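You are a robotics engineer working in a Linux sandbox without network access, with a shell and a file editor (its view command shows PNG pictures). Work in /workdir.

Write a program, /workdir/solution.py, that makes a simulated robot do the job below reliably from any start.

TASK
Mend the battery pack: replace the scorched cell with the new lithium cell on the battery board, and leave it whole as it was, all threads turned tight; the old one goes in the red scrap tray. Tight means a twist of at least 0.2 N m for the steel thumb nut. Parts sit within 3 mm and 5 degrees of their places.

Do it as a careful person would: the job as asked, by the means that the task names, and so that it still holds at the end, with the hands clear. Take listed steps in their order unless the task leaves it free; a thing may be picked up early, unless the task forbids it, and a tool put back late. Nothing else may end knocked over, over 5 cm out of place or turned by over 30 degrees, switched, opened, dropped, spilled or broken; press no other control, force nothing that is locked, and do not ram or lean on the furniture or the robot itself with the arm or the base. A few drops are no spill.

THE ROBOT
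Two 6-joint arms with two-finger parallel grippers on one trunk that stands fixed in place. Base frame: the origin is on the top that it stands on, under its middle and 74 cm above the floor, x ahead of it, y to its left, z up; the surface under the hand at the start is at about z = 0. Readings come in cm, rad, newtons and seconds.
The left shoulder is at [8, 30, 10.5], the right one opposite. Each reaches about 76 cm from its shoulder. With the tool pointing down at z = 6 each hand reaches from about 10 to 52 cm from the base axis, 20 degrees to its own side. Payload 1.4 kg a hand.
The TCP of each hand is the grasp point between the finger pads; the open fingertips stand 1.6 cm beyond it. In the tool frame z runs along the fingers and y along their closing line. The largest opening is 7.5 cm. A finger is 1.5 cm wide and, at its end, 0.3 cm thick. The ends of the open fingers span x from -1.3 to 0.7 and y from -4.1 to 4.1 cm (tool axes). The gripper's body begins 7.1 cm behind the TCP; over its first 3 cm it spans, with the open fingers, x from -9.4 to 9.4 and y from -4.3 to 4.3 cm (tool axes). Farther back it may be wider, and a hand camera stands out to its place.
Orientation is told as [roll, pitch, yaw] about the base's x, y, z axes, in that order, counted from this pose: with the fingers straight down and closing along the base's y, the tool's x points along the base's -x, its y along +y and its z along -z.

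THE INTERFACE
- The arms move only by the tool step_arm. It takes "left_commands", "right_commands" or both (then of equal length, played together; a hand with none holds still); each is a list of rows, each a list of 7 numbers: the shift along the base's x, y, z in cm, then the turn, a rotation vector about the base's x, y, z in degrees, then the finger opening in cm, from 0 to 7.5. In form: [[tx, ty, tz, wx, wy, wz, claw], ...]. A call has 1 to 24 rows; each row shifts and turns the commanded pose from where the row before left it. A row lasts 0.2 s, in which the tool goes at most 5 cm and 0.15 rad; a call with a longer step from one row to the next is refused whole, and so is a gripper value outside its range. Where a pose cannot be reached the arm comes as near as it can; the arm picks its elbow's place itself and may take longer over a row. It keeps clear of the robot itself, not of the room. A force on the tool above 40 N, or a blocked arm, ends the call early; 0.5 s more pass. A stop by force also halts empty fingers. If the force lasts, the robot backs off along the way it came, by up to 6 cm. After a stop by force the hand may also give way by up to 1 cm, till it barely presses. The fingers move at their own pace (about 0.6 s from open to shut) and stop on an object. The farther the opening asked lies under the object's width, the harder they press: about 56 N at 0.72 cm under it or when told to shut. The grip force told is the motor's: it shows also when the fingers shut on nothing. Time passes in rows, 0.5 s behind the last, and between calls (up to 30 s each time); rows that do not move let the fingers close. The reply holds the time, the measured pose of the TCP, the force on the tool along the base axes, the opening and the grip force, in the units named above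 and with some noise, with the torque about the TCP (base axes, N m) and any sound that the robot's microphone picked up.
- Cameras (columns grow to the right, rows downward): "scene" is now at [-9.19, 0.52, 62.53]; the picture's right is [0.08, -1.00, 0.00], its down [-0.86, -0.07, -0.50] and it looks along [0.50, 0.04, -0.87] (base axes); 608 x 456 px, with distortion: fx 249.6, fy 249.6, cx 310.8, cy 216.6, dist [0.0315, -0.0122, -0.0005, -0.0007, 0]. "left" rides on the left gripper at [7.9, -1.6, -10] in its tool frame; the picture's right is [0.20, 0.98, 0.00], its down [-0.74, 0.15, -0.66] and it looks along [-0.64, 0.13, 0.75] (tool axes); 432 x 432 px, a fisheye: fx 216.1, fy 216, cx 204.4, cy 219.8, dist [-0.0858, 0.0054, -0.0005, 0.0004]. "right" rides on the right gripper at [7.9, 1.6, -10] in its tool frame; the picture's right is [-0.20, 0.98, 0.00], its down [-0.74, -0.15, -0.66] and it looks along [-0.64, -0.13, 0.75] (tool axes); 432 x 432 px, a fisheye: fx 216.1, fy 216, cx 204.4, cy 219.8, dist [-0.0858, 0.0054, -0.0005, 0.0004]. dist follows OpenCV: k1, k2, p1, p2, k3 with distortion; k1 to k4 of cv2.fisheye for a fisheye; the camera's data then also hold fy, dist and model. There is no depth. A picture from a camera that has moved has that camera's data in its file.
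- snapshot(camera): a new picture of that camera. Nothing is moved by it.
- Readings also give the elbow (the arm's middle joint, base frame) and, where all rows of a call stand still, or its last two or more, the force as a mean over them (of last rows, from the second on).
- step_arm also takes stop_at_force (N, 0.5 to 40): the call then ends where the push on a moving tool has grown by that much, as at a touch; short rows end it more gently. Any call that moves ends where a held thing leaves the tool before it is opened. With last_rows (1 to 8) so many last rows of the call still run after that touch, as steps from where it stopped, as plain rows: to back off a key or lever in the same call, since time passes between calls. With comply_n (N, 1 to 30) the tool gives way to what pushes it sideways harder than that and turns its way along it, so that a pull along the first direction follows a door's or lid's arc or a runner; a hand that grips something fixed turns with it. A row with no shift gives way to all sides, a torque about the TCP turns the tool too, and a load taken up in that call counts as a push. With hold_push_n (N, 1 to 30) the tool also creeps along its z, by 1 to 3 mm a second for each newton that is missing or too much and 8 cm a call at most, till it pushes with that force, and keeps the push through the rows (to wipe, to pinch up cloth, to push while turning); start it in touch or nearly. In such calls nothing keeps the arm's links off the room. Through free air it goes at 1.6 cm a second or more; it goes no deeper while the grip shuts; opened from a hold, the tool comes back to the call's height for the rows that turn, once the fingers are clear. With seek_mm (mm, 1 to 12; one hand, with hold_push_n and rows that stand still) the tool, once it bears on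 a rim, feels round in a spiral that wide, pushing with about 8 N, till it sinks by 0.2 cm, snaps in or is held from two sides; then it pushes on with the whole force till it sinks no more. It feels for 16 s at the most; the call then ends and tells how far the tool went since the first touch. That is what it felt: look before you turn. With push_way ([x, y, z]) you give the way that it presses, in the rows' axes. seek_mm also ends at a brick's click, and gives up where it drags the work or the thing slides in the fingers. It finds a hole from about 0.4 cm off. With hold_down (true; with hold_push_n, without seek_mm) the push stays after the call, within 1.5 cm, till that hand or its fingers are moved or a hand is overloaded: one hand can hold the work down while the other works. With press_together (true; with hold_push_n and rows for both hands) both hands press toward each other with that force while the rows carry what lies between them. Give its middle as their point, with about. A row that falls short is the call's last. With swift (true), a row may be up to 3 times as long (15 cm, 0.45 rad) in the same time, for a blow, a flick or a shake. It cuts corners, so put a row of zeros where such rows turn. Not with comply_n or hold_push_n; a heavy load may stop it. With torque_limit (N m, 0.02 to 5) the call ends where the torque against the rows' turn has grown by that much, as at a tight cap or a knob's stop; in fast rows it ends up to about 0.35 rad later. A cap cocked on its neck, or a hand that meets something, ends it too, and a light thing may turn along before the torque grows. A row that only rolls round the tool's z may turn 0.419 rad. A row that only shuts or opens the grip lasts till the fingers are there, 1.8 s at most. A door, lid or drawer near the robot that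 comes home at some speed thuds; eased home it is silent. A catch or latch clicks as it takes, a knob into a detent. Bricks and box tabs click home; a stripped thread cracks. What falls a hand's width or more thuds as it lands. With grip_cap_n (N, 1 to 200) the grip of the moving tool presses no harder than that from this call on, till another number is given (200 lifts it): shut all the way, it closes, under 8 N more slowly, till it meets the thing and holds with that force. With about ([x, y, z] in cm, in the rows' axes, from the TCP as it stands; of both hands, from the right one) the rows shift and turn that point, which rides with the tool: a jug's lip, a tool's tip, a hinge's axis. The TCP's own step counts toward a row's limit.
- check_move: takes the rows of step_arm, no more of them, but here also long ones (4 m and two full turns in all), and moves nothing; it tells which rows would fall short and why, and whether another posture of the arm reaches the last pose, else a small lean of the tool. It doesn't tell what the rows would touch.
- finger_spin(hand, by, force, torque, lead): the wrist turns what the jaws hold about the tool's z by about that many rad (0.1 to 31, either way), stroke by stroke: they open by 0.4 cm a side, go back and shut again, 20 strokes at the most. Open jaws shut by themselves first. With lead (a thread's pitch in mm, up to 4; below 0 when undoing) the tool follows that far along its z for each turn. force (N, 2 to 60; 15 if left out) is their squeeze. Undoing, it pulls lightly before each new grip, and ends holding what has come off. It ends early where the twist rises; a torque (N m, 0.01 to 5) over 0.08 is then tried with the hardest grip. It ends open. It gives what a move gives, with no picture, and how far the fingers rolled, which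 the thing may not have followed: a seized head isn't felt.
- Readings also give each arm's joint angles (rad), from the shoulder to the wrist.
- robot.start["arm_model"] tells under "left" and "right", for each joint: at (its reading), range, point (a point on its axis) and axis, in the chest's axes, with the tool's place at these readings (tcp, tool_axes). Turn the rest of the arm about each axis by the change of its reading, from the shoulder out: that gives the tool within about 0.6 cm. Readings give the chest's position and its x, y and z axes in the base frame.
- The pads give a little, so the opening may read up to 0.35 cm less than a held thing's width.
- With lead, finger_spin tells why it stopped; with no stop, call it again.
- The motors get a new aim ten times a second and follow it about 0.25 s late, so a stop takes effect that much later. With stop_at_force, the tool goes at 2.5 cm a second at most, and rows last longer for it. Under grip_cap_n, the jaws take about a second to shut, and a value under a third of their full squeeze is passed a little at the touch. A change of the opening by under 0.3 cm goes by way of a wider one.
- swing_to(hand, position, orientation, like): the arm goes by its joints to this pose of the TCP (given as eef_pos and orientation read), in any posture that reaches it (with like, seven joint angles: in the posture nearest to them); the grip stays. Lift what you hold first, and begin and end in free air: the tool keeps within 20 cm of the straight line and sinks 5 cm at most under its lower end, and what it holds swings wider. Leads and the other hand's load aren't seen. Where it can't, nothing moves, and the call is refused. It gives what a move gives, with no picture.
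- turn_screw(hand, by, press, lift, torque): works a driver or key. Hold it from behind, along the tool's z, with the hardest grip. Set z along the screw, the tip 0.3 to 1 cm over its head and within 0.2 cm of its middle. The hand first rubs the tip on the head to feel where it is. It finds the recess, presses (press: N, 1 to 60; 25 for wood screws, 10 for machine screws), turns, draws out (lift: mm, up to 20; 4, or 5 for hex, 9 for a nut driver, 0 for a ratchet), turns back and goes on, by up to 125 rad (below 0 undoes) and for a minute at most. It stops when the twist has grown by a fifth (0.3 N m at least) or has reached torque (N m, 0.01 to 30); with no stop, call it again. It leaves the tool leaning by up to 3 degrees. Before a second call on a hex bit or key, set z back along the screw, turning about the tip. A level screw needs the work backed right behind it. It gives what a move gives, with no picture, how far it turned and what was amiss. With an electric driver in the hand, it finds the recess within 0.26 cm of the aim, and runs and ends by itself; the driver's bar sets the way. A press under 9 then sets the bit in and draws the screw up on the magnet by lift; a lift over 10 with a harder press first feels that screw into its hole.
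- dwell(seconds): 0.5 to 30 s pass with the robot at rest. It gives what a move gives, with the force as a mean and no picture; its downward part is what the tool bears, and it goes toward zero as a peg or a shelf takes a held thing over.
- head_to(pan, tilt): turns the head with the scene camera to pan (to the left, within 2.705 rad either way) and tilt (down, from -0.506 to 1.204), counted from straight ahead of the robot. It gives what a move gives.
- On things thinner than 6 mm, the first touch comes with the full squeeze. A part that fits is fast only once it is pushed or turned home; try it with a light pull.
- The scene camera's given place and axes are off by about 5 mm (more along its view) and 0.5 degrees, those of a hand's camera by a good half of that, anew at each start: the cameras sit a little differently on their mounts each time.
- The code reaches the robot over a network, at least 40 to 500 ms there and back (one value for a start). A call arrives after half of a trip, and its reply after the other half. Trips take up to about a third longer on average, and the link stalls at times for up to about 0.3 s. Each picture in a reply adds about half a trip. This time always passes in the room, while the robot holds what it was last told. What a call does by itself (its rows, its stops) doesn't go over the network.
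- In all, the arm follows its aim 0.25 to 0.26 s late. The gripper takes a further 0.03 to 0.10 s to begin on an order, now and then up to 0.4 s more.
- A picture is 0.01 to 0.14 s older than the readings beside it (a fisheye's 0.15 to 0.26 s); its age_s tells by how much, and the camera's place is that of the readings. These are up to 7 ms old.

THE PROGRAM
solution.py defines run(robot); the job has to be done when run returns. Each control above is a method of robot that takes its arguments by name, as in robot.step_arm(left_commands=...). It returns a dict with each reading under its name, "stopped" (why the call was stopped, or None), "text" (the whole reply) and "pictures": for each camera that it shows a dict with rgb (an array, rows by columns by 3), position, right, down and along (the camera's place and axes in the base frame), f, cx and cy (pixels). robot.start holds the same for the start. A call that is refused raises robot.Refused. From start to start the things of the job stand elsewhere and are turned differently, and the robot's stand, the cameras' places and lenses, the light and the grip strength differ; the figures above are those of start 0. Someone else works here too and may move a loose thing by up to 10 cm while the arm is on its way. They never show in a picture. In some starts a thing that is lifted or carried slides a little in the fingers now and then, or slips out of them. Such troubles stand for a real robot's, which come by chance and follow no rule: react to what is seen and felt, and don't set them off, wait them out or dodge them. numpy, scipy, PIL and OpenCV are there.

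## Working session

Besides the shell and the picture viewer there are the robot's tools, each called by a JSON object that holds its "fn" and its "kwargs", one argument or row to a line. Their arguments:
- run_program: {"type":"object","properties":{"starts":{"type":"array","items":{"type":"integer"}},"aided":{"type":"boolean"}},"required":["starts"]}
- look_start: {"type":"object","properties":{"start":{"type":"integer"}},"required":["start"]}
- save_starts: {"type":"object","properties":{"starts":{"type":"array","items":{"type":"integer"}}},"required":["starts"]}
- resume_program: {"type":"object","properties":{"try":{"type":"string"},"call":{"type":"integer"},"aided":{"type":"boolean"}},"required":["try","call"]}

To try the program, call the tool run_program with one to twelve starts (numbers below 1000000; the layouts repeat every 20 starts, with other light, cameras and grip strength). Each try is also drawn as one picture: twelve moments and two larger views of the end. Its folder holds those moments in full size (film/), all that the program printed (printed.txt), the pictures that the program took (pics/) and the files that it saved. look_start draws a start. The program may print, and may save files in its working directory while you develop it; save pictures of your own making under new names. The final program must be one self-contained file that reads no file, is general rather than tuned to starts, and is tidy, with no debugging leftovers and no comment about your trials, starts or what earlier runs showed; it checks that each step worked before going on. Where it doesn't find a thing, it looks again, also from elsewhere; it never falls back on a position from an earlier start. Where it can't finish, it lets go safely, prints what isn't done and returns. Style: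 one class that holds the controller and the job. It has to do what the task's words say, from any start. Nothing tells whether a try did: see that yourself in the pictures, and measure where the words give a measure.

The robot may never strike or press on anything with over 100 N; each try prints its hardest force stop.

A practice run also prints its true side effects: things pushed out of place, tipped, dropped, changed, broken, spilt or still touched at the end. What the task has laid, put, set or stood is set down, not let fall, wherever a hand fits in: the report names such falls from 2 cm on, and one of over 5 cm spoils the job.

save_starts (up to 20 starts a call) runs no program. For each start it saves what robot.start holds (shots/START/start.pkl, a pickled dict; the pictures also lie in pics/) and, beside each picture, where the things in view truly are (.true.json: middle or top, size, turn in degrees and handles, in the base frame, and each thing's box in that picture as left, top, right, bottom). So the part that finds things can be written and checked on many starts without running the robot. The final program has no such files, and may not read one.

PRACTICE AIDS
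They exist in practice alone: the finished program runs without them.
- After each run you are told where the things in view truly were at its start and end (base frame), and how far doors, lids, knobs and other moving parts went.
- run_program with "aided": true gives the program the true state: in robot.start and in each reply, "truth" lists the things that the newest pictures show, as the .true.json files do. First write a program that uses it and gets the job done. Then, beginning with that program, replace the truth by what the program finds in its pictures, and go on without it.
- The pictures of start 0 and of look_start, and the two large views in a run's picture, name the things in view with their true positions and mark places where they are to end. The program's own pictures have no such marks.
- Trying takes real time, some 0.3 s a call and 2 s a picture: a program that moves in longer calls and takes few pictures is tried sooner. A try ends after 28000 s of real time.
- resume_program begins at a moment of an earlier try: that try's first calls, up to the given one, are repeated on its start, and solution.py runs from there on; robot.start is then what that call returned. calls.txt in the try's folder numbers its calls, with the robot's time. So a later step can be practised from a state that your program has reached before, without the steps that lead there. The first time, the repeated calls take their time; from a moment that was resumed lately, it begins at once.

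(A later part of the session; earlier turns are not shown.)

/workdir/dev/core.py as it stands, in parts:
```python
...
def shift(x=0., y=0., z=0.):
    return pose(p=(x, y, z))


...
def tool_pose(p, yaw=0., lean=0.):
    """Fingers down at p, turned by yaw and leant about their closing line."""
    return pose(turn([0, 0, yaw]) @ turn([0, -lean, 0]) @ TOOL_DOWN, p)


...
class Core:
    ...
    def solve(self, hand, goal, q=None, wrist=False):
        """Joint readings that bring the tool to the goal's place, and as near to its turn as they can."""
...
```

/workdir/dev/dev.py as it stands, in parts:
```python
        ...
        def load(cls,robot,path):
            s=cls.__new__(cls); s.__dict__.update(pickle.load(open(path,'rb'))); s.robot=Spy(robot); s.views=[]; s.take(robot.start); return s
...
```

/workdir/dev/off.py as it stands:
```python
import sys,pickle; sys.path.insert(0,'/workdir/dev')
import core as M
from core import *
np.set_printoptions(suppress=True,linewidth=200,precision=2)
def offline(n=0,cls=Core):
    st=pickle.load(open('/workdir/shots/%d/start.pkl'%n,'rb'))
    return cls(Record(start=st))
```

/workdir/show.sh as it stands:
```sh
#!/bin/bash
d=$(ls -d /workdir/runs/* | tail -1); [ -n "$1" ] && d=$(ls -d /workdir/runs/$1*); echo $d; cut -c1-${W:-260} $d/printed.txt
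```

```bash
cd /workdir && W=230 ./show.sh 014_start0 | grep -v "trim" | head -150
```

```text
/workdir/runs/014_start0
  board 1 417 0.89 [ 0.41 -0.11 -0.42] [-0.24 -0.11 -0.03  5.47  0.55 -0.04] doubt [0.03 0.04 0.05] [0.13 0.12 0.1  1.95 3.06 0.26]
 look 2 right 324 0.95 doubt 0.028 off [ 0.15 -0.33 -0.23] [ 1.15 -0.77  1.49] pack [0.   0.08] -0.0 TCP [ -0.26 -19.58  13.99] tilt [-1.89  0.98] yaw 2.2 w 7.49
  fingers 3 97 0.99 [-0.1  -0.27  0.23] [0.24 0.02 0.  ] doubt [0.03 0.06 0.05] [0.16 0.2  0.22]
True
 look 4 right 288 0.92 doubt 0.04 off [-0.22 -0.06  0.09] [0.18 0.25 0.14] pack [0.04 0.07] 0.0 TCP [ 0.68 -7.12 14.26] tilt [ 7.91 -5.38] yaw 152.6 w 4.19
   sweep [0.16 0.09 3.15]  [-14.44 -13.71] yaw 44.5 w 4.19 0.2 F [-1.9 -2.  -1. ] M [0.03 0.01 0.01] slack [ -8.   9.  -5. -10.  10.  11.] t 16.8
 look 5 right 321 0.92 doubt 0.031 off [ 0.24 -0.13  0.08] [ 0.48  0.05 -0.64] pack [0.01 0.07] 0.0 TCP [-0.4  -6.86 14.35] tilt [-7.53 -6.58] yaw 45.1 w 4.19
   sweep [0.12 0.08 3.04]  [-9.62 15.13] yaw -58.8 w 4.19 0.1 F [-1.3 -0.6 -0.6] M [-0.01 -0.02 -0.01] slack [ -8.   3.   4.  10. -10.  11.] t 24.3
 look 6 right 194 0.93 doubt 0.071 off [ 0.08 -0.08  0.04] [ 0.31 -0.13 -0.34] pack [-0.02  0.07] -0.0 TCP [-0.18 -6.2  14.3 ] tilt [-4.49  7.1 ] yaw -58.4 w 4.19
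   down [0.3 0.5 0.8]  [-9.04 17.08] yaw -65.2 w 4.19 0.2 F [2.2 0.3 1.1] M [0.01 0.04 0.01] slack [  8. -15.  14. -10.  10.  11.] t 26.5
 look 7 right 208 0.95 doubt 0.071 off [-0.13  0.21  0.  ] [-0.08 -0.42  0.5 ] pack [0. 0.] 0.0 TCP [ 0.18 -6.03 12.09] tilt [-4.49  8.28] yaw -65.4 w 4.19
   ready [0.01 0.01 0.49]  [-7.61 18.13] yaw -65.0 w 4.19 0.0 F [ 0.  -1.3  1. ] M [ 0.03 -0.03  0.02] slack [ 7. 11. 11.  8.  8. 11.] t 27.8
STATE r0 at call 14
   #15 step_arm {'grip_cap_n': 200} | None |  | w 2.59 g 55.5 F [0.1, -1.4, 2.7] M [0.17, -0.06, 0.0] t 29.0
   shut [-0.09 -0.07  0.49]  [-7.35 18.36] yaw -64.9 w 2.59 55.5 F [ 0.1 -1.4  2.7] M [ 0.17 -0.06  0.  ] slack [ 6. 10. 13.  1.  8. 10.] t 29.0
   p [-0.17  0.11  1.64]
   sweep [0.08 0.01 0.59]  [16.8  -8.83] yaw 152.6 w 2.58 55.9 F [2.3 0.9 4.1] M [-0.05  0.27 -0.08] slack [  8.  15.  -3.  10.   0. -11.] t 36.4
 look 8 right 271 0.9 doubt 0.035 off [ 0.02 -0.03  0.02] [-0.2   0.06  0.48] pack [0.02 0.06] 0.1 TCP [ 0.47 -6.96 11.87] tilt [ 8.11 -4.65] yaw 152.2 w 2.58
      truth steel thumb nut [ 0.   6.8 10.4] -90.0 0
      truth steel thumb nut [ 0.  -6.8 10.5] 129.0 0
STATE s0 at call 18
   open [-0.14 -0.3   0.26]  [17.36 -8.2 ] yaw 153.2 w 4.18 0.0 F [ 0.2 -0.3  2.6] M [ 0.02 -0.04 -0.02] slack [ 10.  16. -18.  10.  -0.   4.] t 37.7
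   sweep [-3.3   1.26 -0.29]  [-4.21 14.66] yaw -59.3 w 4.14 0.0 F [-5.7  2.9  2.8] M [-0.02 -0.07  0.16] slack [ -8.  15. -14.  10.  10.  11.] t 45.3
 look 9 right 220 0.99 doubt 0.076 off [ 0.33 -0.2   0.  ] [-0.03 -0.12 -0.71] pack [0.01 0.05] 0.1 TCP [-3.67 -4.93 11.03] tilt [0.79 6.16] yaw -59.3 w 4.14
   ready [0.31 0.15 1.29]  [-14.99  17.18] yaw -64.0 w 4.17 0.1 F [-3.5  1.1  7.8] M [ 0.05 -0.26  0.08] slack [-6. 20. -9.  8. -8.  8.] t 48.8
STATE r1 at call 25
   #26 step_arm {'grip_cap_n': 25} | None |  | w 0.0 g 42.8 F [-2.9, 0.2, 3.0] M [0.05, 0.06, -0.01] t 51.6
   shut [-1.48 -0.39  0.63]  [-10.45  18.5 ] yaw -61.8 w 0.0 42.8 F [-2.9  0.2  3. ] M [ 0.05  0.06 -0.01] slack [ -8.   3. -11. -54.  34.   9.] t 51.6
   p [-0.55  1.49  1.73]
   sweep [ 1.44 -1.86  0.14]  [ 11.51 -14.19] yaw 155.0 w 0.0 42.9 F [ 1.1 -1.7 -1.5] M [-0.02  0.02 -0.05] slack [  8.  15. -14.  10.   8. -11.] t 58.9
 look 10 right 306 0.9 doubt 0.031 off [-0.18  0.14 -0.02] [-0.42  0.36  0.72] pack [0.08 0.01] 0.2 TCP [ 1.89 -9.12 11.46] tilt [  2.23 -10.39] yaw 152.9 w 0.0
      truth steel thumb nut [ 0.   6.7 10.4] -90.0 0
      truth steel thumb nut [ 0.1 -6.9 10.5] -169.0 0
STATE s1 at call 29
   open [ 0.39 -3.7   0.  ]  [ 14.11 -10.98] yaw 153.4 w 4.2 0.1 F [ 0.4 -4.8  0. ] M [ 0.05 -0.02  0.  ] slack [ 23.  14. -11. -70.  -5.   1.] t 60.1
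   sweep [-2.73  1.14 -0.06]  [-13.79  12.82] yaw -65.1 w 4.22 0.0 F [-5.1  1.  -1. ] M [-0.02 -0.01  0.12] slack [ -8.  15. -14.  10. -10.  11.] t 67.6
 look 11 right 212 0.91 doubt 0.079 off [ 0.12 -0.04  0.01] [ 0.07 -0.15 -0.73] pack [ 0.27 -0.18] 0.1 TCP [-3.11 -5.32 11.23] tilt [-9.49  3.98] yaw -63.1 w 4.22
   ready [ 0.04 -0.31  0.78]  [-21.68  17.32] yaw -69.1 w 4.22 0.0 F [-2.5 -0.2  0.7] M [ 0.03 -0.05  0.01] slack [ -4.  -7. -15.   8.  -8.   8.] t 71.1
STATE r2 at call 36
   #37 step_arm {'grip_cap_n': 25} | None |  | w 0.01 g 43.3 F [-2.5, 0.6, -1.1] M [0.04, 0.03, 0.02] t 73.9
   shut [-0.23 -0.    0.81]  [-20.81  16.36] yaw -69.1 w 0.01 43.3 F [-2.5  0.6 -1.1] M [0.04 0.03 0.02] slack [ -3.  -5. -15.   7.  18.   2.] t 73.9
   p [-0.29  0.2   1.72]
   sweep [ 0.27 -1.02  1.16]  [ 11.73 -13.08] yaw 152.1 w 0.01 43.3 F [-4.  -3.6 -1.8] M [0.   0.05 0.01] slack [  8. -15.  14.  10.  -6. -11.] t 81.4
 look 12 right 214 0.64 doubt 0.035 off [0.05 0.19 0.03] [-0.16 -0.14  0.68] pack [ 0.73 -0.32] 3.8 TCP [ 0.76 -8.52 12.43] tilt [ 3.17 -8.62] yaw 150.4 w 0.01
      truth steel thumb nut [ 0.2  6.4 10.4] -83.0 0
      truth steel thumb nut [ 1.7 -7.1 10.5] -119.0 0
STATE s2 at call 40
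   open [-1.   -2.16  1.12]  [ 12.3  -10.06] yaw 151.5 w 4.16 0.1 F [-2.8 -4.7 -0.1] M [ 0.01  0.   -0.04] slack [ 10. -15.  15. -36. -39.  -2.] t 82.8
   sweep [2.   1.38 1.79]  [-12.47  11.65] yaw -65.2 w 4.2 0.1 F [1.4 0.5 0.5] M [ 0.03 -0.01  0.02] slack [ -8. -15.  14.  10.  10.  11.] t 89.9
 look 13 right 220 0.93 doubt 0.063 off [ 0.07 -0.01 -0.04] [-0.02  0.28  0.96] pack [ 1.56 -0.14] 10.6 TCP [ 2.79 -5.46 13.14] tilt [-8.58  2.69] yaw -63.4 w 4.2
   ready [-0.07 -0.13  0.4 ]  [-10.39  15.6 ] yaw -64.5 w 4.2 0.0 F [ 0.1 -0.1  1. ] M [0.04 0.05 0.01] slack [ -6.   9.  11. -12.   8.   7.] t 93.4
STATE r3 at call 47
   #48 step_arm {'grip_cap_n': 25} | None |  | w 2.61 g 21.7 F [-0.6, -0.2, 2.6] M [-0.07, 0.12, 0.0] t 95.2
   shut [ 0.13 -0.05  0.42]  [-10.86  15.51] yaw -64.8 w 2.61 21.7 F [-0.6 -0.2  2.6] M [-0.07  0.12  0.  ] slack [-7.  9. 12. -5.  3.  5.] t 95.2
   p [-0.1  -0.09  1.63]
   sweep [ 0.28 -0.07  0.38]  [ 14.74 -11.47] yaw 153.0 w 2.6 22.6 F [-0.6  0.   0.1] M [-0.14  0.17 -0.04] slack [  1.  11.   7.  10.  10. -11.] t 102.6
 look 14 right 298 0.9 doubt 0.032 off [ 0.08 -0.09  0.  ] [-0.35 -0.15  0.33] pack [ 1.63 -0.11] 10.6 TCP [ 3.36 -7.11 11.67] tilt [ 6.23 -7.4 ] yaw 152.0 w 2.6
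      truth steel thumb nut [ 0.4  6.5 10.4] -79.0 0
      truth steel thumb nut [ 2.9 -6.9 10.6] 79.0 0
STATE s3 at call 51
   open [-0.01 -0.31  0.33]  [ 15.43 -10.72] yaw 153.5 w 4.2 0.1 F [-0.6 -0.9  0.2] M [ 0.    0.03 -0.02] slack [ 1.  8. 11. -6.  9.  4.] t 103.9
   sweep [-3.62  1.15 -0.1 ]  [-4.59 12.84] yaw -59.5 w 4.15 0.1 F [-5.9  3.9  3.3] M [-0.07 -0.05  0.24] slack [ -8.  11. -14.  10.  10.  11.] t 111.2
 look 15 right 157 0.81 doubt 0.095 off [ 0.19 -0.11 -0.04] [-0.19 -0.4  -0.32] pack [ 1.61 -0.1 ] 10.7 TCP [-1.01 -5.23 11.27] tilt [0.76 4.13] yaw -59.6 w 4.15
   ready [ 0.07 -1.12  0.98]  [-13.21  16.72] yaw -65.3 w 4.15 0.2 F [-3.1 -3.4  6.8] M [-0.03 -0.17 -0.06] slack [-6. 17. 12.  8. -8.  8.] t 114.8
STATE r4 at call 58
   #59 step_arm {'grip_cap_n': 25} | None |  | w 0.0 g 14.7 F [-4.3, -2.5, 3.2] M [-0.01, -0.08, 0.0] t 117.4
   shut [-0.73 -0.85  0.46]  [-10.68  15.92] yaw -64.5 w 0.0 14.7 F [-4.3 -2.5  3.2] M [-0.01 -0.08  0.  ] slack [-4.  7.  6. -4. 33.  9.] t 117.4
   p [0.24 1.03 1.63]
   sweep [ 1.62  2.47 -0.33]  [12.61 -8.77] yaw 152.6 w 0.0 14.4 F [1.9 0.9 1.5] M [ 0.   -0.03 -0.08] slack [  8. -15.  14.  10.  10. -11.] t 124.7
 look 16 right 272 0.91 doubt 0.033 off [-0.    0.02  0.08] [-0.32 -0.04  0.87] pack [ 1.66 -0.14] 10.9 TCP [ 4.78 -4.55 10.91] tilt [ 3.88 -4.6 ] yaw 151.4 w 0.0
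      truth steel thumb nut [ 0.4  6.5 10.4] -79.0 0
      truth steel thumb nut [ 3.  -6.8 10.6] -123.0 0
STATE s4 at call 62
   open [ 2.52  4.07 -0.06]  [ 10.29 -11.36] yaw 155.7 w 4.2 0.0 F [3.5 4.2 1.7] M [ 0.03 -0.04 -0.03] slack [  2. -10.  11.  78.  16.  17.] t 126.0
   sweep [-0.28 -0.87 -0.67]  [-7.51 19.21] yaw -62.3 w 4.19 0.1 F [ 0.2 -0.3 -0.3] M [-0.03 -0.03  0.02] slack [ -8.  15. -14.  10. -10.  11.] t 133.2
 look 17 right 145 0.94 doubt 0.073 off [-0.25  0.13 -0.01] [-0.12  0.26  0.24] pack [ 1.56 -0.1 ] 10.6 TCP [ 2.75 -7.34 10.62] tilt [-3.28 10.59] yaw -63.0 w 4.19
   ready [-0.07 -0.05  0.86]  [-8.67 15.47] yaw -64.4 w 4.19 0.1 F [ 0.6 -0.2 -1.8] M [-0.05  0.01  0.04] slack [ -7. -11. -14.  -8.  -8.   8.] t 135.5
STATE r5 at call 68
   #69 step_arm {'grip_cap_n': 25} | None |  | w 2.59 g 21.0 F [0.8, -0.5, 0.0] M [-0.01, 0.04, 0.03] t 137.3
   shut [-0.07  0.06  0.87]  [-8.63 15.25] yaw -64.4 w 2.59 21.0 F [ 0.8 -0.5  0. ] M [-0.01  0.04  0.03] slack [ -7. -12. -12.  -6.  -4.   8.] t 137.3
   p [-0.28  0.04  1.66]
   sweep [-0.38 -0.09  1.01]  [15.92 -8.49] yaw 152.8 w 2.59 20.8 F [ 0.2 -2.4  0.4] M [ 0.08 -0.01 -0.08] slack [  8. -15.   1.  10.  10. -11.] t 144.8
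 look 18 right 295 0.89 doubt 0.034 off [0.02 0.05 0.09] [-0.04 -0.18  0.6 ] pack [ 1.43 -0.25] 9.3 TCP [ 2.94 -7.16 12.23] tilt [ 7.43 -4.16] yaw 152.1 w 2.59
      truth steel thumb nut [ 0.3  6.4 10.4] -81.0 0
      truth steel thumb nut [ 2.5 -7.  10.7] 131.0 0
STATE s5 at call 72
   open [-0.01  0.25  1.01]  [15.91 -8.26] yaw 154.0 w 4.18 0.1 F [ 0.2  0.  -0.3] M [-0.02  0.05 -0.02] slack [  3. -14.   0.  12.   8.   4.] t 146.1
   sweep [-0.14  0.74  2.  ]  [-8.96 17.13] yaw -62.4 w 4.18 0.1 F [-1.5 -0.7  0.4] M [ 0.   -0.01  0.02] slack [ -5. -15.  14.  10.  -6.  11.] t 153.4
 look 19 right 193 0.96 doubt 0.059 off [-0.04  0.02 -0.  ] [ 0.    0.05 -0.  ] pack [ 1.36 -0.23] 9.1 TCP [ 2.2  -5.82 13.29] tilt [-4.53  8.57] yaw -62.4 w 4.18
   ready [0.62 0.43 0.78]  [-8.84 19.5 ] yaw -62.9 w 4.18 0.0 F [1.  0.2 0.2] M [0.04 0.01 0.01] slack [ -5. -11. -12.  -8.   8.   9.] t 156.7
STATE r6 at call 79
   #80 step_arm {'grip_cap_n': 25} | None |  | w 2.58 g 21.4 F [-0.3, -0.1, 1.0] M [0.05, 0.04, 0.02] t 158.5
   shut [0.07 0.07 0.93]  [-7.99 20.2 ] yaw -62.4 w 2.58 21.4 F [-0.3 -0.1  1. ] M [0.05 0.04 0.02] slack [ -7.  -8. -12. -32.   8.   8.] t 158.5
   p [-0.23 -0.09  1.66]
   sweep [ 0.22 -0.13  1.18]  [12.5  -9.69] yaw 132.5 w 2.58 21.3 F [ 1.3 -1.3 -2.5] M [ 0.18 -0.07 -0.05] slack [  8.  -2. -14.  10.  10. -11.] t 165.8
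 look 20 right 291 0.97 doubt 0.037 off [-0.04  0.05  0.1 ] [-0.18 -0.03  0.48] pack [ 1.45 -0.25] 9.3 TCP [ 3.01 -7.34 12.39] tilt [ 5.84 -2.71] yaw 132.5 w 2.58
      truth steel thumb nut [ 0.3  6.5 10.4] -81.0 0
      truth steel thumb nut [ 2.6 -7.  10.8] -32.0 0
STATE s6 at call 83
   open [-0.1   0.22  1.17]  [12.68 -9.58] yaw 133.6 w 4.19 0.0 F [1.7 1.4 0.7] M [-0.02  0.02 -0.01] slack [ -2.  -1. -15.  11.  11.  -2.] t 167.1
   sweep [0.01 0.49 1.77]  [-10.  15.] yaw -51.0 w 4.19 0.1 F [ 0.1  0.5 -0.3] M [-0.03 -0.03  0.01] slack [ -8.  -0.  12.  10. -10.  11.] t 174.2
 look 21 right 216 0.86 doubt 0.05 off [ 0.1  -0.14 -0.03] [ 0.23  0.03 -0.15] pack [ 1.42 -0.28] 9.5 TCP [ 2.22 -5.96 13.1 ] tilt [-3.95  7.64] yaw -51.2 w 4.19
   ready [0.28 0.14 0.9 ]  [-9.67 17.34] yaw -50.7 w 4.19 0.0 F [-2.2 -2.  -1.2] M [ 0.04  0.03 -0.01] slack [ -5.  10. -10.  -3.   7.   9.] t 177.5
STATE r7 at call 90
   #91 step_arm {'grip_cap_n': 25} | None |  | w 2.58 g 21.7 F [-2.4, -0.8, 1.3] M [0.14, -0.14, -0.05] t 179.3
   shut [ 0.06 -0.03  0.95]  [-9.17 17.72] yaw -50.4 w 2.58 21.7 F [-2.4 -0.8  1.3] M [ 0.14 -0.14 -0.05] slack [ -5.   9.  -7. -16.   8.   9.] t 179.3
   p [-0.14 -0.03  1.64]
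   sweep [ 0.24 -0.01  1.01]  [ 11.23 -10.88] yaw 125.1 w 2.59 22.0 F [-0.5 -0.4  0.5] M [ 0.14 -0.13 -0.05] slack [  8.  15. -14.  10.  10. -11.] t 186.6
 look 22 right 237 0.94 doubt 0.039 off [0.03 0.07 0.04] [-0.06 -0.12  0.27] pack [ 1.51 -0.3 ] 10.0 TCP [ 3.03 -7.32 12.28] tilt [ 5.65 -2.96] yaw 125.3 w 2.59
      truth steel thumb nut [ 0.4  6.4 10.4] -80.0 0
      truth steel thumb nut [ 2.7 -7.  10.8] 141.0 0
STATE s7 at call 94
   open [0.13 0.22 0.99]  [ 11.21 -10.8 ] yaw 126.2 w 4.16 0.0 F [ 0.1 -0.4  1.4] M [-0.01  0.02 -0.02] slack [  4.  13. -12.  13.   8.   2.] t 187.9
   sweep [0.45 0.46 1.  ]  [-9.36 14.14] yaw -45.4 w 4.16 0.0 F [-1.  -0.4  0.2] M [ 0.01 -0.02  0.04] slack [ -8. -11.  14.  10. -10.  11.] t 195.0
 look 23 right 224 0.91 doubt 0.049 off [ 0.01 -0.06  0.03] [0.01 0.08 0.16] pack [ 1.5 -0.3] 9.7 TCP [ 2.92 -6.13 12.28] tilt [-2.59  7.17] yaw -46.1 w 4.16
   ready [0.53 0.49 0.93]  [-9.35 14.25] yaw -45.9 w 4.16 0.1 F [-1.6 -2.1 -1. ] M [ 0.03 -0.01  0.01] slack [ -7. -11.  12.   5.  12.   8.] t 198.2
STATE r8 at call 101
   #102 step_arm {'grip_cap_n': 25} | None |  | w 2.65 g 21.3 F [-2.7, -0.8, -0.8] M [0.02, -0.01, -0.04] t 200.1
   shut [0.07 0.04 0.97]  [-8.28 15.27] yaw -45.7 w 2.65 21.3 F [-2.7 -0.8 -0.8] M [ 0.02 -0.01 -0.04] slack [ -6. -12.  13. -22.   9.   5.] t 200.1
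   p [-0.18 -0.07  1.65]
   sweep [0.16 0.04 1.09]  [  9.76 -10.75] yaw 118.9 w 2.6 22.4 F [-1.3 -0.7  1.1] M [ 0.19 -0.16 -0.06] slack [  8.  -9.  11.  10.  10. -11.] t 207.4
 look 24 right 217 0.92 doubt 0.051 off [-0.    0.12  0.06] [-0.12 -0.13  0.52] pack [ 1.53 -0.31] 9.8 TCP [ 3.05 -7.32 12.36] tilt [ 5.06 -2.31] yaw 118.9 w 2.6
      truth steel thumb nut [ 0.4  6.4 10.5] -80.0 0
      truth steel thumb nut [ 2.8 -7.  10.9] -49.0 0
STATE s8 at call 105
   open [0.34 0.3  1.06]  [  9.49 -11.01] yaw 119.7 w 4.19 0.0 F [ 0.5 -0.4  0.4] M [ 0.03  0.   -0.02] slack [  7. -11.  14.  18.  10.  -0.] t 208.7
   #107 step_arm {} | None | right hand out of reach, approached as far as the arm can: row 24 (row 24: joint 4 at its end (1 is at the shoulder); short by 0.4 cm and 0.035 rad) | w 4.19 g 0.0 F [1.3, -0.3, 0.5] M [0.01, -0.03, 0.
   sweep [0.29 0.41 0.93]  [-13.71  12.16] yaw -24.2 w 4.19 0.0 F [ 1.3 -0.3  0.5] M [ 0.01 -0.03  0.  ] slack [0. 0. 0. 0. 0. 0.] t 214.2
 look 25 right 238 0.91 doubt 0.05 off [ 0.07 -0.12 -0.02] [-0.14 -0.16 -0.52] pack [ 1.52 -0.22] 10.0 TCP [ 2.58 -6.16 12.25] tilt [-4.77  7.92] yaw -24.6 w 4.19
   ready [0.37 0.22 0.88]  [-13.64  12.39] yaw -24.6 w 4.19 0.1 F [0.3 2.2 1.8] M [0.05 0.01 0.01] slack [-6.  1. 11.  3. 10.  7.] t 217.5
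STATE r9 at call 111
   #112 step_arm {'grip_cap_n': 25} | None |  | w 2.65 g 21.8 F [0.5, 0.7, 3.4] M [0.02, 0.01, 0.03] t 219.3
   shut [ 0.2  -0.15  0.92]  [-13.38  13.36] yaw -24.4 w 2.65 21.8 F [0.5 0.7 3.4] M [0.02 0.01 0.03] slack [ -6.   0.  12. -12.  -0.   5.] t 219.3
   p [0.04 0.05 1.61]
   sweep [0.17 0.29 0.89]  [ 13.79 -19.06] yaw 108.4 w 2.57 22.9 F [-0.8 -1.   3.1] M [-0.01 -0.27 -0.04] slack [ -8.  10.  -2.  10. -10. -11.] t 226.7
 look 26 right 196 0.88 doubt 0.052 off [0.05 0.1  0.02] [0.02 0.32 0.37] pack [ 1.5  -0.28] 9.7 TCP [ 3.19 -7.19 12.12] tilt [ 10.33 -10.14] yaw 109.3 w 2.57
      truth steel thumb nut [ 0.6  6.4 10.5] -80.0 2
      truth steel thumb nut [ 3. -7. 11.] 95.0 2
STATE s9 at call 115
   open [0.22 1.04 0.46]  [ 14.41 -20.69] yaw 109.3 w 4.22 0.0 F [-0.5  0.   0.7] M [-0.05  0.    0.  ] slack [ -7.  11. -21.  40.  21.   5.] t 227.9
   sweep [0.35 0.72 0.56]  [-11.67  13.2 ] yaw -29.6 w 4.22 1.0 F [-2.6 -2.3 -0.8] M [ 0.02 -0.01  0.03] slack [ -8. -15.  14.  10. -10.  11.] t 235.2
 look 27 right 209 0.89 doubt 0.055 off [-0.05  0.09 -0.01] [0.3  0.13 0.51] pack [ 1.52 -0.22] 9.9 TCP [ 2.79 -6.02 11.88] tilt [-3.27  8.63] yaw -31.0 w 4.22
   ready [0.53 0.55 0.74]  [-11.98  13.69] yaw -30.5 w 4.22 1.2 F [-3.9 -2.  -0.1] M [ 0.03  0.06 -0.04] slack [ -7. -20. -10. -13.  13.   8.] t 238.5
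STATE r10 at call 122
   #123 step_arm {'grip_cap_n': 25} | None |  | w 2.68 g 21.5 F [-2.7, -2.7, -0.2] M [-0.02, 0.01, -0.06] t 240.4
   shut [ 0.39 -0.08  0.83]  [-11.75  15.05] yaw -30.0 w 2.68 21.5 F [-2.7 -2.7 -0.2] M [-0.02  0.01 -0.06] slack [ -5. -20.  -7. -35.  -4.  10.] t 240.4
   p [ 0.17 -0.14  1.61]
   #124 step_arm {} | None | right hand out of reach, approached as far as the arm can: row 20 (row 20: joint 4 at its end (1 is at the shoulder); short by 0.2 cm and 0.14 rad) | w 2.57 g 21.2 F [-3.2, -2.1, 0.4] M [-0.18, -0.39, 
   sweep [1.47 0.42 0.98]  [ -0.16 -14.59] yaw 72.9 w 2.57 21.2 F [-3.2 -2.1  0.4] M [-0.18 -0.39 -0.07] slack [0. 0. 0. 0. 0. 0.] t 245.1
```

View /workdir/start0/pics/000_scene.png

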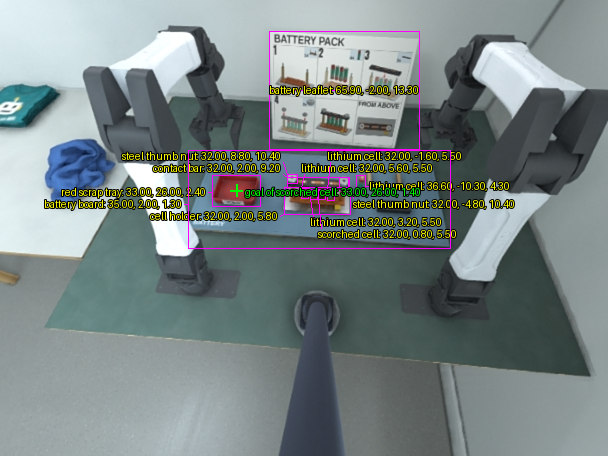

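```bash
cd /workdir && W=200 ./show.sh 014_start2 | grep -E "^   (ready|shut|sweep|open)" | sed -E 's/ +/ /g' | head -42
```

```text
 sweep [ 0.11 -0.17 2.78] [-15.12 -14.84] yaw 44.7 w 4.2 0.0 F [-2.4 -2.4 -0.5] M [0. 0.02 0.06] slack [ -8. 8. -3. -10. 10. 11.] t 18.0
 sweep [0.16 0.07 2.58] [-10.55 17. ] yaw -65.0 w 4.2 0.1 F [-2.6 -2.2 -1.6] M [ 0.01 -0.04 -0.02] slack [ -8. -11. 14. 10. -10. 11.] t 26.1
 ready [-0.12 -0.08 0.44] [-7.65 18.06] yaw -63.7 w 4.2 0.0 F [1.6 1.8 1.2] M [ 0.01 -0.04 -0.01] slack [ -4. -11. 10. 8. -2. -8.] t 32.9
 shut [-0.07 -0.07 0.43] [-7.74 18.02] yaw -63.8 w 2.61 57.7 F [2.1 1.7 0.7] M [-0.08 0.06 0.02] slack [ -4. -11. 10. 10. -3. -8.] t 34.9
 sweep [ 0.36 -0.16 0.61] [16.84 -7.85] yaw 152.1 w 2.61 57.9 F [-0.9 -1.8 0.6] M [ 0.45 -0.27 -0.03] slack [ -8. -15. 14. 10. -10. -11.] t 42.5
 open [-0.03 -0.31 0.63] [17.34 -7.22] yaw 152.5 w 4.17 0.0 F [-0.1 0.2 -0.9] M [ 0.04 0. -0.02] slack [-10. -14. 13. -3. -11. -2.] t 44.1
 sweep [-0.02 0.12 0.52] [-8.45 17.53] yaw -62.2 w 4.17 0.1 F [0.9 1.6 0.1] M [-0.01 0.01 0.01] slack [ -8. -13. 10. 10. -5. 11.] t 51.6
 ready [-0.04 0.03 0.48] [-7.79 17.86] yaw -63.0 w 4.17 0.0 F [1.9 0.9 0.9] M [0.02 0. 0.03] slack [ -7. -13. 10. 8. -4. 8.] t 53.4
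 shut [-0.05 0.03 0.48] [-7.75 17.87] yaw -63.2 w 2.59 21.8 F [ 0.1 1.6 -0.4] M [ 0.1 -0.12 -0.04] slack [ -7. -12. 9. 7. -4. 6.] t 55.5
 sweep [ 0.1 -0.06 0.64] [16.93 -7.8 ] yaw 153.1 w 2.58 21.9 F [ 1.3 -1.7 -1. ] M [ 0.27 -0.08 -0.05] slack [ 8. -8. 6. 10. -10. -11.] t 63.3
 open [-0.14 -0.1 0.67] [17.21 -7.27] yaw 153.9 w 4.18 0.0 F [1.1 0.8 1.9] M [ 0.02 -0.01 0.01] slack [ 5. -8. 6. 2. -12. 3.] t 65.1
 sweep [-0. -0.33 0.51] [-7.87 18.13] yaw -63.2 w 4.18 0.0 F [0.4 0.8 0.1] M [-0.01 -0.02 0.01] slack [-8. -8. 5. 10. -8. 11.] t 72.9
 ready [0.1 0. 0.54] [-7.68 17.31] yaw -63.6 w 4.18 0.1 F [2.3 2. 1.4] M [-0.02 -0.02 0.01] slack [-8. -8. 4. -8. -8. 8.] t 74.7
 shut [0.1 0.01 0.54] [-7.64 17.21] yaw -63.6 w 2.6 22.1 F [0.8 2.1 0.8] M [-0.11 0.08 0.02] slack [-7. -7. 4. -7. -6. 9.] t 76.8
 sweep [ 0.11 -0.14 0.7 ] [16.97 -8.1 ] yaw 152.7 w 2.57 21.1 F [0.5 0.3 0.8] M [ 0.17 -0.18 -0.04] slack [ -8. -6. 5. 10. -6. -11.] t 84.3
 open [ 0.02 -0.21 0.7 ] [17.2 -7.79] yaw 153.6 w 4.19 0.1 F [1.7 1.9 0.6] M [-0.03 -0.03 -0.01] slack [-7. -4. 3. 7. -6. 6.] t 86.1
 sweep [0.05 0. 0.59] [-8.54 17.59] yaw -62.7 w 4.19 0.1 F [1.7 0. 0. ] M [-0.03 0. 0.03] slack [-8. -5. 3. 10. -8. 11.] t 93.6
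 ready [0.1 0. 0.59] [-8.54 17.59] yaw -62.8 w 4.19 0.1 F [1.7 0. 0. ] M [-0.03 0. 0.03] slack [-8. -5. 3. 10. -8. 11.] t 93.6
 shut [ 0.08 -0.05 0.58] [-8.17 17.62] yaw -63.5 w 2.59 21.8 F [0.6 2.3 0.9] M [-0.04 0.01 0.06] slack [-6. -5. 2. 8. -5. 1.] t 96.5
 sweep [ 0.11 -0.1 0.76] [16.85 -8.39] yaw 152.3 w 2.59 21.4 F [ 0.8 -0.7 0.9] M [ 0.09 -0.08 -0.05] slack [ -8. -4. 5. 10. -4. -11.] t 104.2
 open [-0.03 -0.18 0.75] [17.18 -8.15] yaw 152.9 w 4.22 0.1 F [1. 0.3 0.2] M [ 0.02 -0.02 -0.04] slack [-6. -4. 5. 5. -3. 2.] t 105.9
 sweep [-0.06 -0.07 0.64] [-8.47 17.64] yaw -62.4 w 4.22 0.1 F [ 0.8 0.4 -0.4] M [-0.02 -0.07 0.01] slack [-8. -4. 4. 10. -8. 11.] t 113.4
 ready [-0.05 -0.08 0.64] [-8.53 17.68] yaw -62.5 w 4.22 0.1 F [ 0.8 0.4 -0.4] M [-0.02 -0.07 0.01] slack [-8. -4. 4. 10. -8. 11.] t 113.4
 shut [ 0.04 -0.05 0.63] [-8.48 17.72] yaw -63.5 w 2.62 21.9 F [1. 0.9 0.7] M [0.01 0. 0.01] slack [-8. -3. 3. 12. -8. -5.] t 116.0
 sweep [ 0.15 -0.12 0.78] [16.91 -8.51] yaw 152.1 w 2.62 21.7 F [ 0. -0.9 -0.3] M [ 0. -0.1 -0.05] slack [ -8. -6. 9. 10. -2. -11.] t 123.7
 open [ 0.02 -0.15 0.78] [17.14 -8.2 ] yaw 153.0 w 4.24 0.1 F [-0.1 0.7 0.5] M [ 0. -0.01 -0.02] slack [-7. -5. 8. 6. -3. 6.] t 125.3
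 sweep [-0.4 -0.18 0.71] [-8.2 18.13] yaw -62.2 w 4.24 0.0 F [-2.2 -1.4 -1.6] M [ 0.01 -0.04 0.02] slack [ -8. -5. 8. 10. -10. 11.] t 132.8
 ready [-0.07 0.04 0.71] [-8.38 17.8 ] yaw -63.2 w 4.24 0.1 F [-2.1 -1.6 -1.2] M [-0.03 0.02 0.07] slack [-8. -6. 9. -8. -9. 8.] t 134.5
 shut [0.04 0.13 0.71] [-8.62 17.51] yaw -63.4 w 2.59 23.0 F [-1.2 -0.4 0.1] M [ 0.05 -0.1 -0.03] slack [-7. -4. 7. 0. -8. 7.] t 136.6
 sweep [ 0.13 -0.03 0.91] [17.51 -7.57] yaw 152.7 w 2.61 22.4 F [-1.5 -0.4 -0.3] M [ 0.02 -0.01 -0.06] slack [ 8. -15. 14. 10. 10. -11.] t 144.4
 open [0.03 0.02 0.91] [17.58 -7.3 ] yaw 153.6 w 4.23 0.1 F [-0.9 -0.7 -1.5] M [ 0.01 -0.01 -0.03] slack [ 7. -15. 14. 8. 8. 4.] t 146.1
 sweep [-0.07 -0.09 0.8 ] [-7.88 18.33] yaw -61.2 w 4.23 0.1 F [-1.9 -2.1 -1.7] M [0.02 0. 0. ] slack [ -8. -15. 14. 10. -10. 11.] t 153.7
 ready [-0.02 -0.09 0.81] [-8.01 18.26] yaw -61.1 w 4.23 0.1 F [-1.9 -2.1 -1.7] M [0.02 0. 0. ] slack [ -8. -15. 14. 10. -10. 11.] t 153.7
 shut [ 0.01 -0.06 0.85] [-7.76 18.42] yaw -62.3 w 2.56 22.3 F [-2.5 -1.7 -0.1] M [ 0.04 -0.19 0. ] slack [ -9. -16. 17. 6. -10. -10.] t 156.4
 sweep [0.09 0.04 1.02] [15.76 -8.84] yaw 144.5 w 2.56 22.3 F [-1.4 -3.3 0.3] M [ 0.29 -0.13 -0.06] slack [ 8. -15. 14. 10. 10. -11.] t 164.1
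 open [-0.17 0.19 1.02] [15.89 -8.51] yaw 145.7 w 4.17 0.0 F [-1.7 -2.2 -0.5] M [ 0. 0.05 -0.02] slack [ 2. -14. 13. 9. 9. 4.] t 165.8
 sweep [0.09 0.2 0.89] [-8.17 17.08] yaw -58.7 w 4.17 0.1 F [-2.6 -1.1 -1.3] M [-0.02 -0.02 -0.02] slack [ -8. -15. 14. 10. -10. 11.] t 173.3
 ready [-0.07 0.03 0.91] [-7.67 17.42] yaw -58.8 w 4.17 0.1 F [-2.5 -1.2 -1.1] M [ 0.01 -0.01 0. ] slack [ -8. -13. 12. 8. -9. 9.] t 176.2
 shut [-0.07 0.02 0.92] [-7.54 17.48] yaw -58.9 w 2.59 22.4 F [-2.3 -2.2 -0.9] M [ 0.08 -0.11 -0.05] slack [ -8. -15. 14. 4. -9. 8.] t 178.3
 sweep [0.18 0.01 1. ] [15. -9.32] yaw 141.7 w 2.57 21.0 F [ 0.2 -0.9 0.8] M [ 0.28 -0.1 -0.04] slack [ 8. -11. 9. 10. 10. -11.] t 185.8
 open [-0.04 0.13 1.01] [15.05 -8.99] yaw 142.6 w 4.2 0.0 F [1.8 1.6 0.8] M [ 0. 0.01 -0.03] slack [ 1. -10. 7. 9. 7. -2.] t 187.5
 sweep [0.02 0.19 0.94] [-7.96 16.62] yaw -57.5 w 4.2 0.1 F [-1.4 -1.1 0. ] M [ 0.03 -0.05 0.01] slack [ -8. -15. 14. 10. -10. 11.] t 194.9
```

```bash
cd /workdir && cat > dev/t5.py <<'E'
from off import *
c=offline(0); c.board=np.eye(4); h=c.hands[1]
print(h.points,h.axes,h.limits,h.zero)
h.limits=h.limits.copy(); h.limits[3,1]=2.5
pt=np.array([-.2,0,1.65])
for d in (24,30,34,36,39,42):
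  for L in (0,5,10,14):
    out=[]; q=h.q; Q=[]
    for psi in np.radians([0,30,60,90,110]):
        q=c.solve(h,tool_pose((h.points[0][0]+d,h.points[0][1],10.2),psi,np.radians(L))@shift(*-pt),q); Q.append(q)
    Q=np.array(Q); print(d,L,'pitch',Q[:,3],'sh',np.round(1000*(Q[:,1]-Q[0,1])),'el',np.round(1000*(Q[:,2]-Q[0,2])),'q0',np.round(1000*Q[:,0]),'roll',Q[-1,5].round(2))
E
python3 dev/t5.py
```

```text
[[  6.   -30.01   6.41]
 [  8.   -29.99  10.5 ]
 [ 19.29 -29.88  34.37]
 [ 44.42 -29.64  36.49]
 [ 48.29 -29.61  29.04]
 [ 44.3  -29.6   25.56]] [[ 0.    0.    1.  ]
 [-0.01  1.    0.  ]
 [-0.01  1.    0.  ]
 [-0.01  1.    0.  ]
 [-1.   -0.01  0.01]
 [-0.01  0.01 -1.  ]] [[-2.58  3.02]
 [-1.54  2.06]
 [ 0.03  3.05]
 [-1.54  1.54]
 [ 0.03  3.11]
 [-2.06  2.06]] [0.01 0.44 1.29 1.43 1.56 0.02]
24 0 pitch [1.29 1.29 1.29 1.3  1.3 ] sh [   0.  -18.  -70. -146. -202.] el [  0.  19.  70. 140. 188.] q0 [ -0.  76. 138. 173. 173.] roll -1.75
24 5 pitch [1.21 1.23 1.25 1.3  1.33] sh [  0.  -9. -35. -71. -97.] el [ 0.  9. 32. 64. 86.] q0 [ -0.  49.  88. 107. 105.] roll -1.82
24 10 pitch [1.14 1.16 1.22 1.31 1.37] sh [ 0.  1.  5. 11. 16.] el [  0.  -2.  -7. -14. -18.] q0 [-0. 19. 34. 40. 38.] roll -1.89
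24 14 pitch [1.08 1.11 1.2  1.32 1.4 ] sh [  0.  11.  41.  83. 112.] el [   0.  -11.  -40.  -78. -102.] q0 [ -0.  -7. -13. -15. -14.] roll -1.94
30 0 pitch [1.33 1.32 1.31 1.3  1.29] sh [   0.  -19.  -74. -150. -206.] el [  0.  25.  91. 180. 241.] q0 [ -0.  62. 113. 139. 137.] roll -1.78
30 5 pitch [1.23 1.24 1.26 1.3  1.33] sh [  0.  -9. -36. -72. -98.] el [  0.  11.  41.  82. 110.] q0 [-0. 40. 71. 86. 83.] roll -1.84
30 10 pitch [1.13 1.16 1.22 1.31 1.37] sh [ 0.  1.  5. 11. 16.] el [  0.  -2.  -9. -17. -21.] q0 [-0. 15. 27. 32. 30.] roll -1.89
30 14 pitch [1.06 1.09 1.19 1.32 1.4 ] sh [  0.  11.  40.  82. 110.] el [   0.  -13.  -49.  -96. -127.] q0 [ -0.  -6. -10. -12. -11.] roll -1.94
34 0 pitch [1.39 1.38 1.35 1.33 1.31] sh [   0.  -21.  -80. -161. -217.] el [  0.  31. 112. 218. 289.] q0 [ -0.  56. 100. 123. 120.] roll -1.8
34 5 pitch [1.27 1.28 1.3  1.33 1.35] sh [   0.  -10.  -38.  -76. -102.] el [  0.  13.  49.  98. 131.] q0 [-0. 36. 63. 76. 73.] roll -1.85
34 10 pitch [1.16 1.18 1.25 1.34 1.4 ] sh [ 0.  1.  5. 12. 16.] el [  0.  -3. -10. -19. -25.] q0 [-0. 14. 24. 28. 27.] roll -1.9
34 14 pitch [1.07 1.11 1.21 1.35 1.44] sh [  0.  11.  41.  84. 113.] el [   0.  -15.  -56. -111. -148.] q0 [ -0.  -5.  -9. -10. -10.] roll -1.94
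36 0 pitch [1.43 1.42 1.39 1.35 1.33] sh [   0.  -23.  -86. -170. -228.] el [  0.  35. 127. 245. 323.] q0 [ -0.  53.  95. 116. 114.] roll -1.81
36 5 pitch [1.3  1.31 1.33 1.36 1.38] sh [   0.  -11.  -39.  -79. -106.] el [  0.  15.  55. 108. 145.] q0 [-0. 34. 60. 72. 69.] roll -1.85
36 10 pitch [1.18 1.21 1.27 1.36 1.42] sh [ 0.  1.  6. 12. 17.] el [  0.  -3. -11. -21. -27.] q0 [-0. 13. 23. 27. 25.] roll -1.9
36 14 pitch [1.09 1.13 1.23 1.37 1.47] sh [  0.  11.  42.  86. 117.] el [   0.  -16.  -61. -121. -162.] q0 [ -0.  -5.  -8. -10.  -9.] roll -1.94
39 0 pitch [1.52 1.5  1.46 1.41 1.38] sh [   0.  -28. -102. -196. -259.] el [  0.  47. 164. 308. 399.] q0 [ -0.  49.  88. 107. 105.] roll -1.82
39 5 pitch [1.37 1.38 1.39 1.41 1.43] sh [   0.  -12.  -44.  -88. -117.] el [  0.  18.  67. 132. 175.] q0 [-0. 31. 56. 66. 64.] roll -1.86
39 10 pitch [1.23 1.26 1.32 1.42 1.48] sh [ 0.  2.  6. 14. 19.] el [  0.  -3. -13. -25. -32.] q0 [-0. 12. 21. 25. 23.] roll -1.9
39 14 pitch [1.13 1.17 1.28 1.42 1.52] sh [  0.  12.  45.  93. 126.] el [   0.  -18.  -70. -141. -190.] q0 [-0. -5. -8. -9. -8.] roll -1.94
42 0 pitch [1.69 1.65 1.56 1.48 1.44] sh [   0.  -51. -159. -276. -348.] el [  0.  95. 285. 481. 595.] q0 [ -0.  46.  82. 100.  97.] roll -1.82
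42 5 pitch [1.47 1.47 1.48 1.49 1.5 ] sh [   0.  -16.  -56. -108. -142.] el [  0.  26.  94. 179. 233.] q0 [-0. 29. 52. 62. 59.] roll -1.86
42 10 pitch [1.31 1.33 1.4  1.49 1.56] sh [ 0.  2.  8. 17. 23.] el [  0.  -4. -16. -31. -41.] q0 [-0. 11. 20. 23. 22.] roll -1.9
42 14 pitch [1.19 1.23 1.34 1.5  1.61] sh [  0.  13.  51. 107. 147.] el [   0.  -22.  -85. -175. -239.] q0 [-0. -4. -7. -8. -8.] roll -1.94
```

```bash
cd /workdir && cat dev/stiff.py dev/plog.py; ls runs/014_start0 | head -8; head -c 1500 runs/014_start0/calls.txt; cat > dev/t6.py <<'E'
from off import *
for s in (0,1,2):
    V=pickle.load(open('/workdir/runs/014_start%d/views.pkl'%s,'rb'))
    st=pickle.load(open('/workdir/runs/014_start%d/state_r1.pkl'%s,'rb'))
    print(s,np.round(st['hands'][1].errors,3))
    for v in V[:10]: print('  ',v['k'],np.round(v['q'],3).tolist())
E
python3 dev/t6.py
```

```text
import re,sys,numpy as np,pickle; sys.path.insert(0,'/workdir')
from kin import *
st=pickle.load(open('/workdir/shots/9/start.pkl','rb')); a=Arm(st,'right')
A=[];b=[]
for l in open('/workdir/runs/004_start9/printed.txt'):
    if not l.startswith('right'): continue
    g=[np.array(x.replace(',',' ').split(),float) for x in re.findall(r'\[([^\]]*)\]',l)]
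    q=np.zeros(7); q[a.idx]=g[4]; pf,Rf=a.fk(q); J=np.zeros((6,6))
    for k,j in enumerate(a.idx):
        d=np.zeros(7);d[j]=1e-4; p2,R2=a.fk(q+d); J[:,k]=np.r_[(p2-pf)/100,Rot.from_matrix(R2@Rf.T).as_rotvec()]/1e-4
    M=np.linalg.inv(J.T)[:3]*g[3]/1000
    A.append(np.hstack([M,np.eye(3)])); b.append(g[2])
A=np.vstack(A);b=np.concatenate(b); x=np.linalg.lstsq(A,b,rcond=None)[0]; print(x,np.std(A@x-b))
import pickle,sys,glob,numpy as np
np.set_printoptions(suppress=True,linewidth=220,precision=1,formatter={'float':lambda x:'%5.1f'%x})
d=sorted(glob.glob('/workdir/runs/*'))[-1]
L=pickle.load(open(d+'/log.pkl','rb'))
for t,c,q,p,raw,clk in L: print('%-6s'%t,1000*c,1000*q,10*p,np.round(1000*(raw-L[0][4])).astype(int),clk)
calls.txt
d001_board.jpg
d002_look.jpg
d003_fingers.jpg
d004_look.jpg
d005_look.jpg
d006_look.jpg
d007_look.jpg
1 2.7 s step_arm
2 2.8 s snapshot
3 8.6 s step_arm
4 9.4 s step_arm
5 9.5 s snapshot
6 15.1 s step_arm
7 16.8 s step_arm
8 16.9 s snapshot
9 22.7 s step_arm
10 24.3 s step_arm
11 24.4 s snapshot
12 26.5 s step_arm
13 26.6 s snapshot
14 27.8 s step_arm
15 29.0 s step_arm
16 34.4 s step_arm
17 36.4 s step_arm
18 36.5 s snapshot
19 37.7 s step_arm
20 43.1 s step_arm
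21 45.3 s step_arm
22 45.4 s snapshot
23 46.8 s step_arm
24 47.8 s step_arm
25 48.8 s step_arm
26 51.6 s step_arm
27 57.1 s step_arm
28 58.9 s step_arm
29 59.0 s snapshot
30 60.1 s step_arm
31 65.6 s step_arm
32 67.6 s step_arm
33 67.7 s snapshot
34 69.1 s step_arm
35 70.1 s step_arm
36 71.1 s step_arm
37 73.9 s step_arm
38 79.4 s step_arm
39 81.4 s step_arm
40 81.5 s snapshot
41 82.8 s step_arm
42 88.2 s step_arm
43 89.9 s step_arm
44 90.0 s snapshot
45 91.4 s step_arm
46 92.4 s step_arm
47 93.4 s step_arm
48 95.2 s step_arm
49 100.8 s step_arm
50 102.6 s step_arm
51 102.7 s snapshot
52 103.9 s step_arm
53 109.3 s step_arm
54 111.2 s step_arm
55 111.3 s snapshot
56 112.8 s step_arm
57 113.8 s step_arm
58 114.8 s step_arm
59 117.4 s step_arm
60 122.9 s step_arm
61 124.7 s step_arm
62 124.8 s snapshot
63 126.0 s step_arm
64 131.4 s step_arm
65 133.2 s step_arm
66 133.3 s snapshot
67 134.5 s step_arm
68 135.5 s step_arm
69 137.3 s step_arm
70 142.8 s step_arm
71 144.8 s step_arm
72 144.9 s snapshot
73 146.1 s step_arm
74 151.5 s step_arm
75 153.4 s step_arm
76 153.5 s snapshot
77 154.6 s step_arm
78 155.7 s step_arm
790 [ 0.01  0.   -0.01 -0.02  0.04 -0.02 -0.69  0.17  0.02]
   2 [0.376, 0.209, 1.546, 1.394, 1.565, 0.369]
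   4 [0.763, 0.354, 1.322, 1.528, 1.365, -1.873]
   5 [0.746, 0.36, 1.313, 1.317, 1.534, 0.001]
   6 [0.699, 0.366, 1.304, 1.516, 1.672, 1.759]
   7 [0.716, 0.363, 1.395, 1.439, 1.694, 1.892]
   8 [0.773, 0.358, 1.412, 1.448, 1.373, -1.867]
   9 [0.755, 0.341, 1.476, 1.428, 1.601, 1.84]
   10 [0.701, 0.209, 1.631, 1.247, 1.367, -1.932]
   11 [0.789, 0.191, 1.658, 1.245, 1.703, 1.928]
   12 [0.743, 0.227, 1.566, 1.313, 1.384, -1.85]
1 [ 0.01  0.    0.    0.01  0.03 -0.01  0.74  0.05  0.02]
   2 [0.266, -0.019, 1.784, 1.381, 1.572, 0.264]
   4 [0.785, 0.079, 1.663, 1.453, 1.382, -1.862]
   5 [0.761, 0.092, 1.653, 1.251, 1.554, 0.014]
   6 [0.736, 0.091, 1.653, 1.46, 1.715, 1.897]
   7 [0.732, 0.069, 1.762, 1.36, 1.711, 1.913]
   8 [0.798, 0.064, 1.765, 1.341, 1.394, -1.83]
   9 [0.72, 0.053, 1.783, 1.33, 1.716, 1.865]
   10 [0.798, 0.048, 1.786, 1.323, 1.388, -1.843]
   11 [0.722, 0.049, 1.787, 1.327, 1.709, 1.874]
   12 [0.789, 0.025, 1.797, 1.309, 1.375, -1.848]
2 [ 0.01  0.   -0.01 -0.03  0.01 -0.03 -1.48  0.15 -0.05]
   2 [0.39, 0.202, 1.54, 1.401, 1.568, 0.383]
   4 [0.774, 0.331, 1.377, 1.491, 1.402, -1.874]
   5 [0.741, 0.337, 1.366, 1.281, 1.556, -0.004]
   6 [0.724, 0.357, 1.341, 1.503, 1.743, 1.885]
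   7 [0.717, 0.394, 1.374, 1.454, 1.73, 1.876]
   8 [0.773, 0.395, 1.367, 1.493, 1.418, -1.857]
   9 [0.712, 0.392, 1.371, 1.472, 1.728, 1.843]
   10 [0.777, 0.388, 1.375, 1.491, 1.416, -1.87]
   11 [0.705, 0.388, 1.376, 1.481, 1.732, 1.853]
   12 [0.772, 0.386, 1.375, 1.491, 1.413, -1.868]
```

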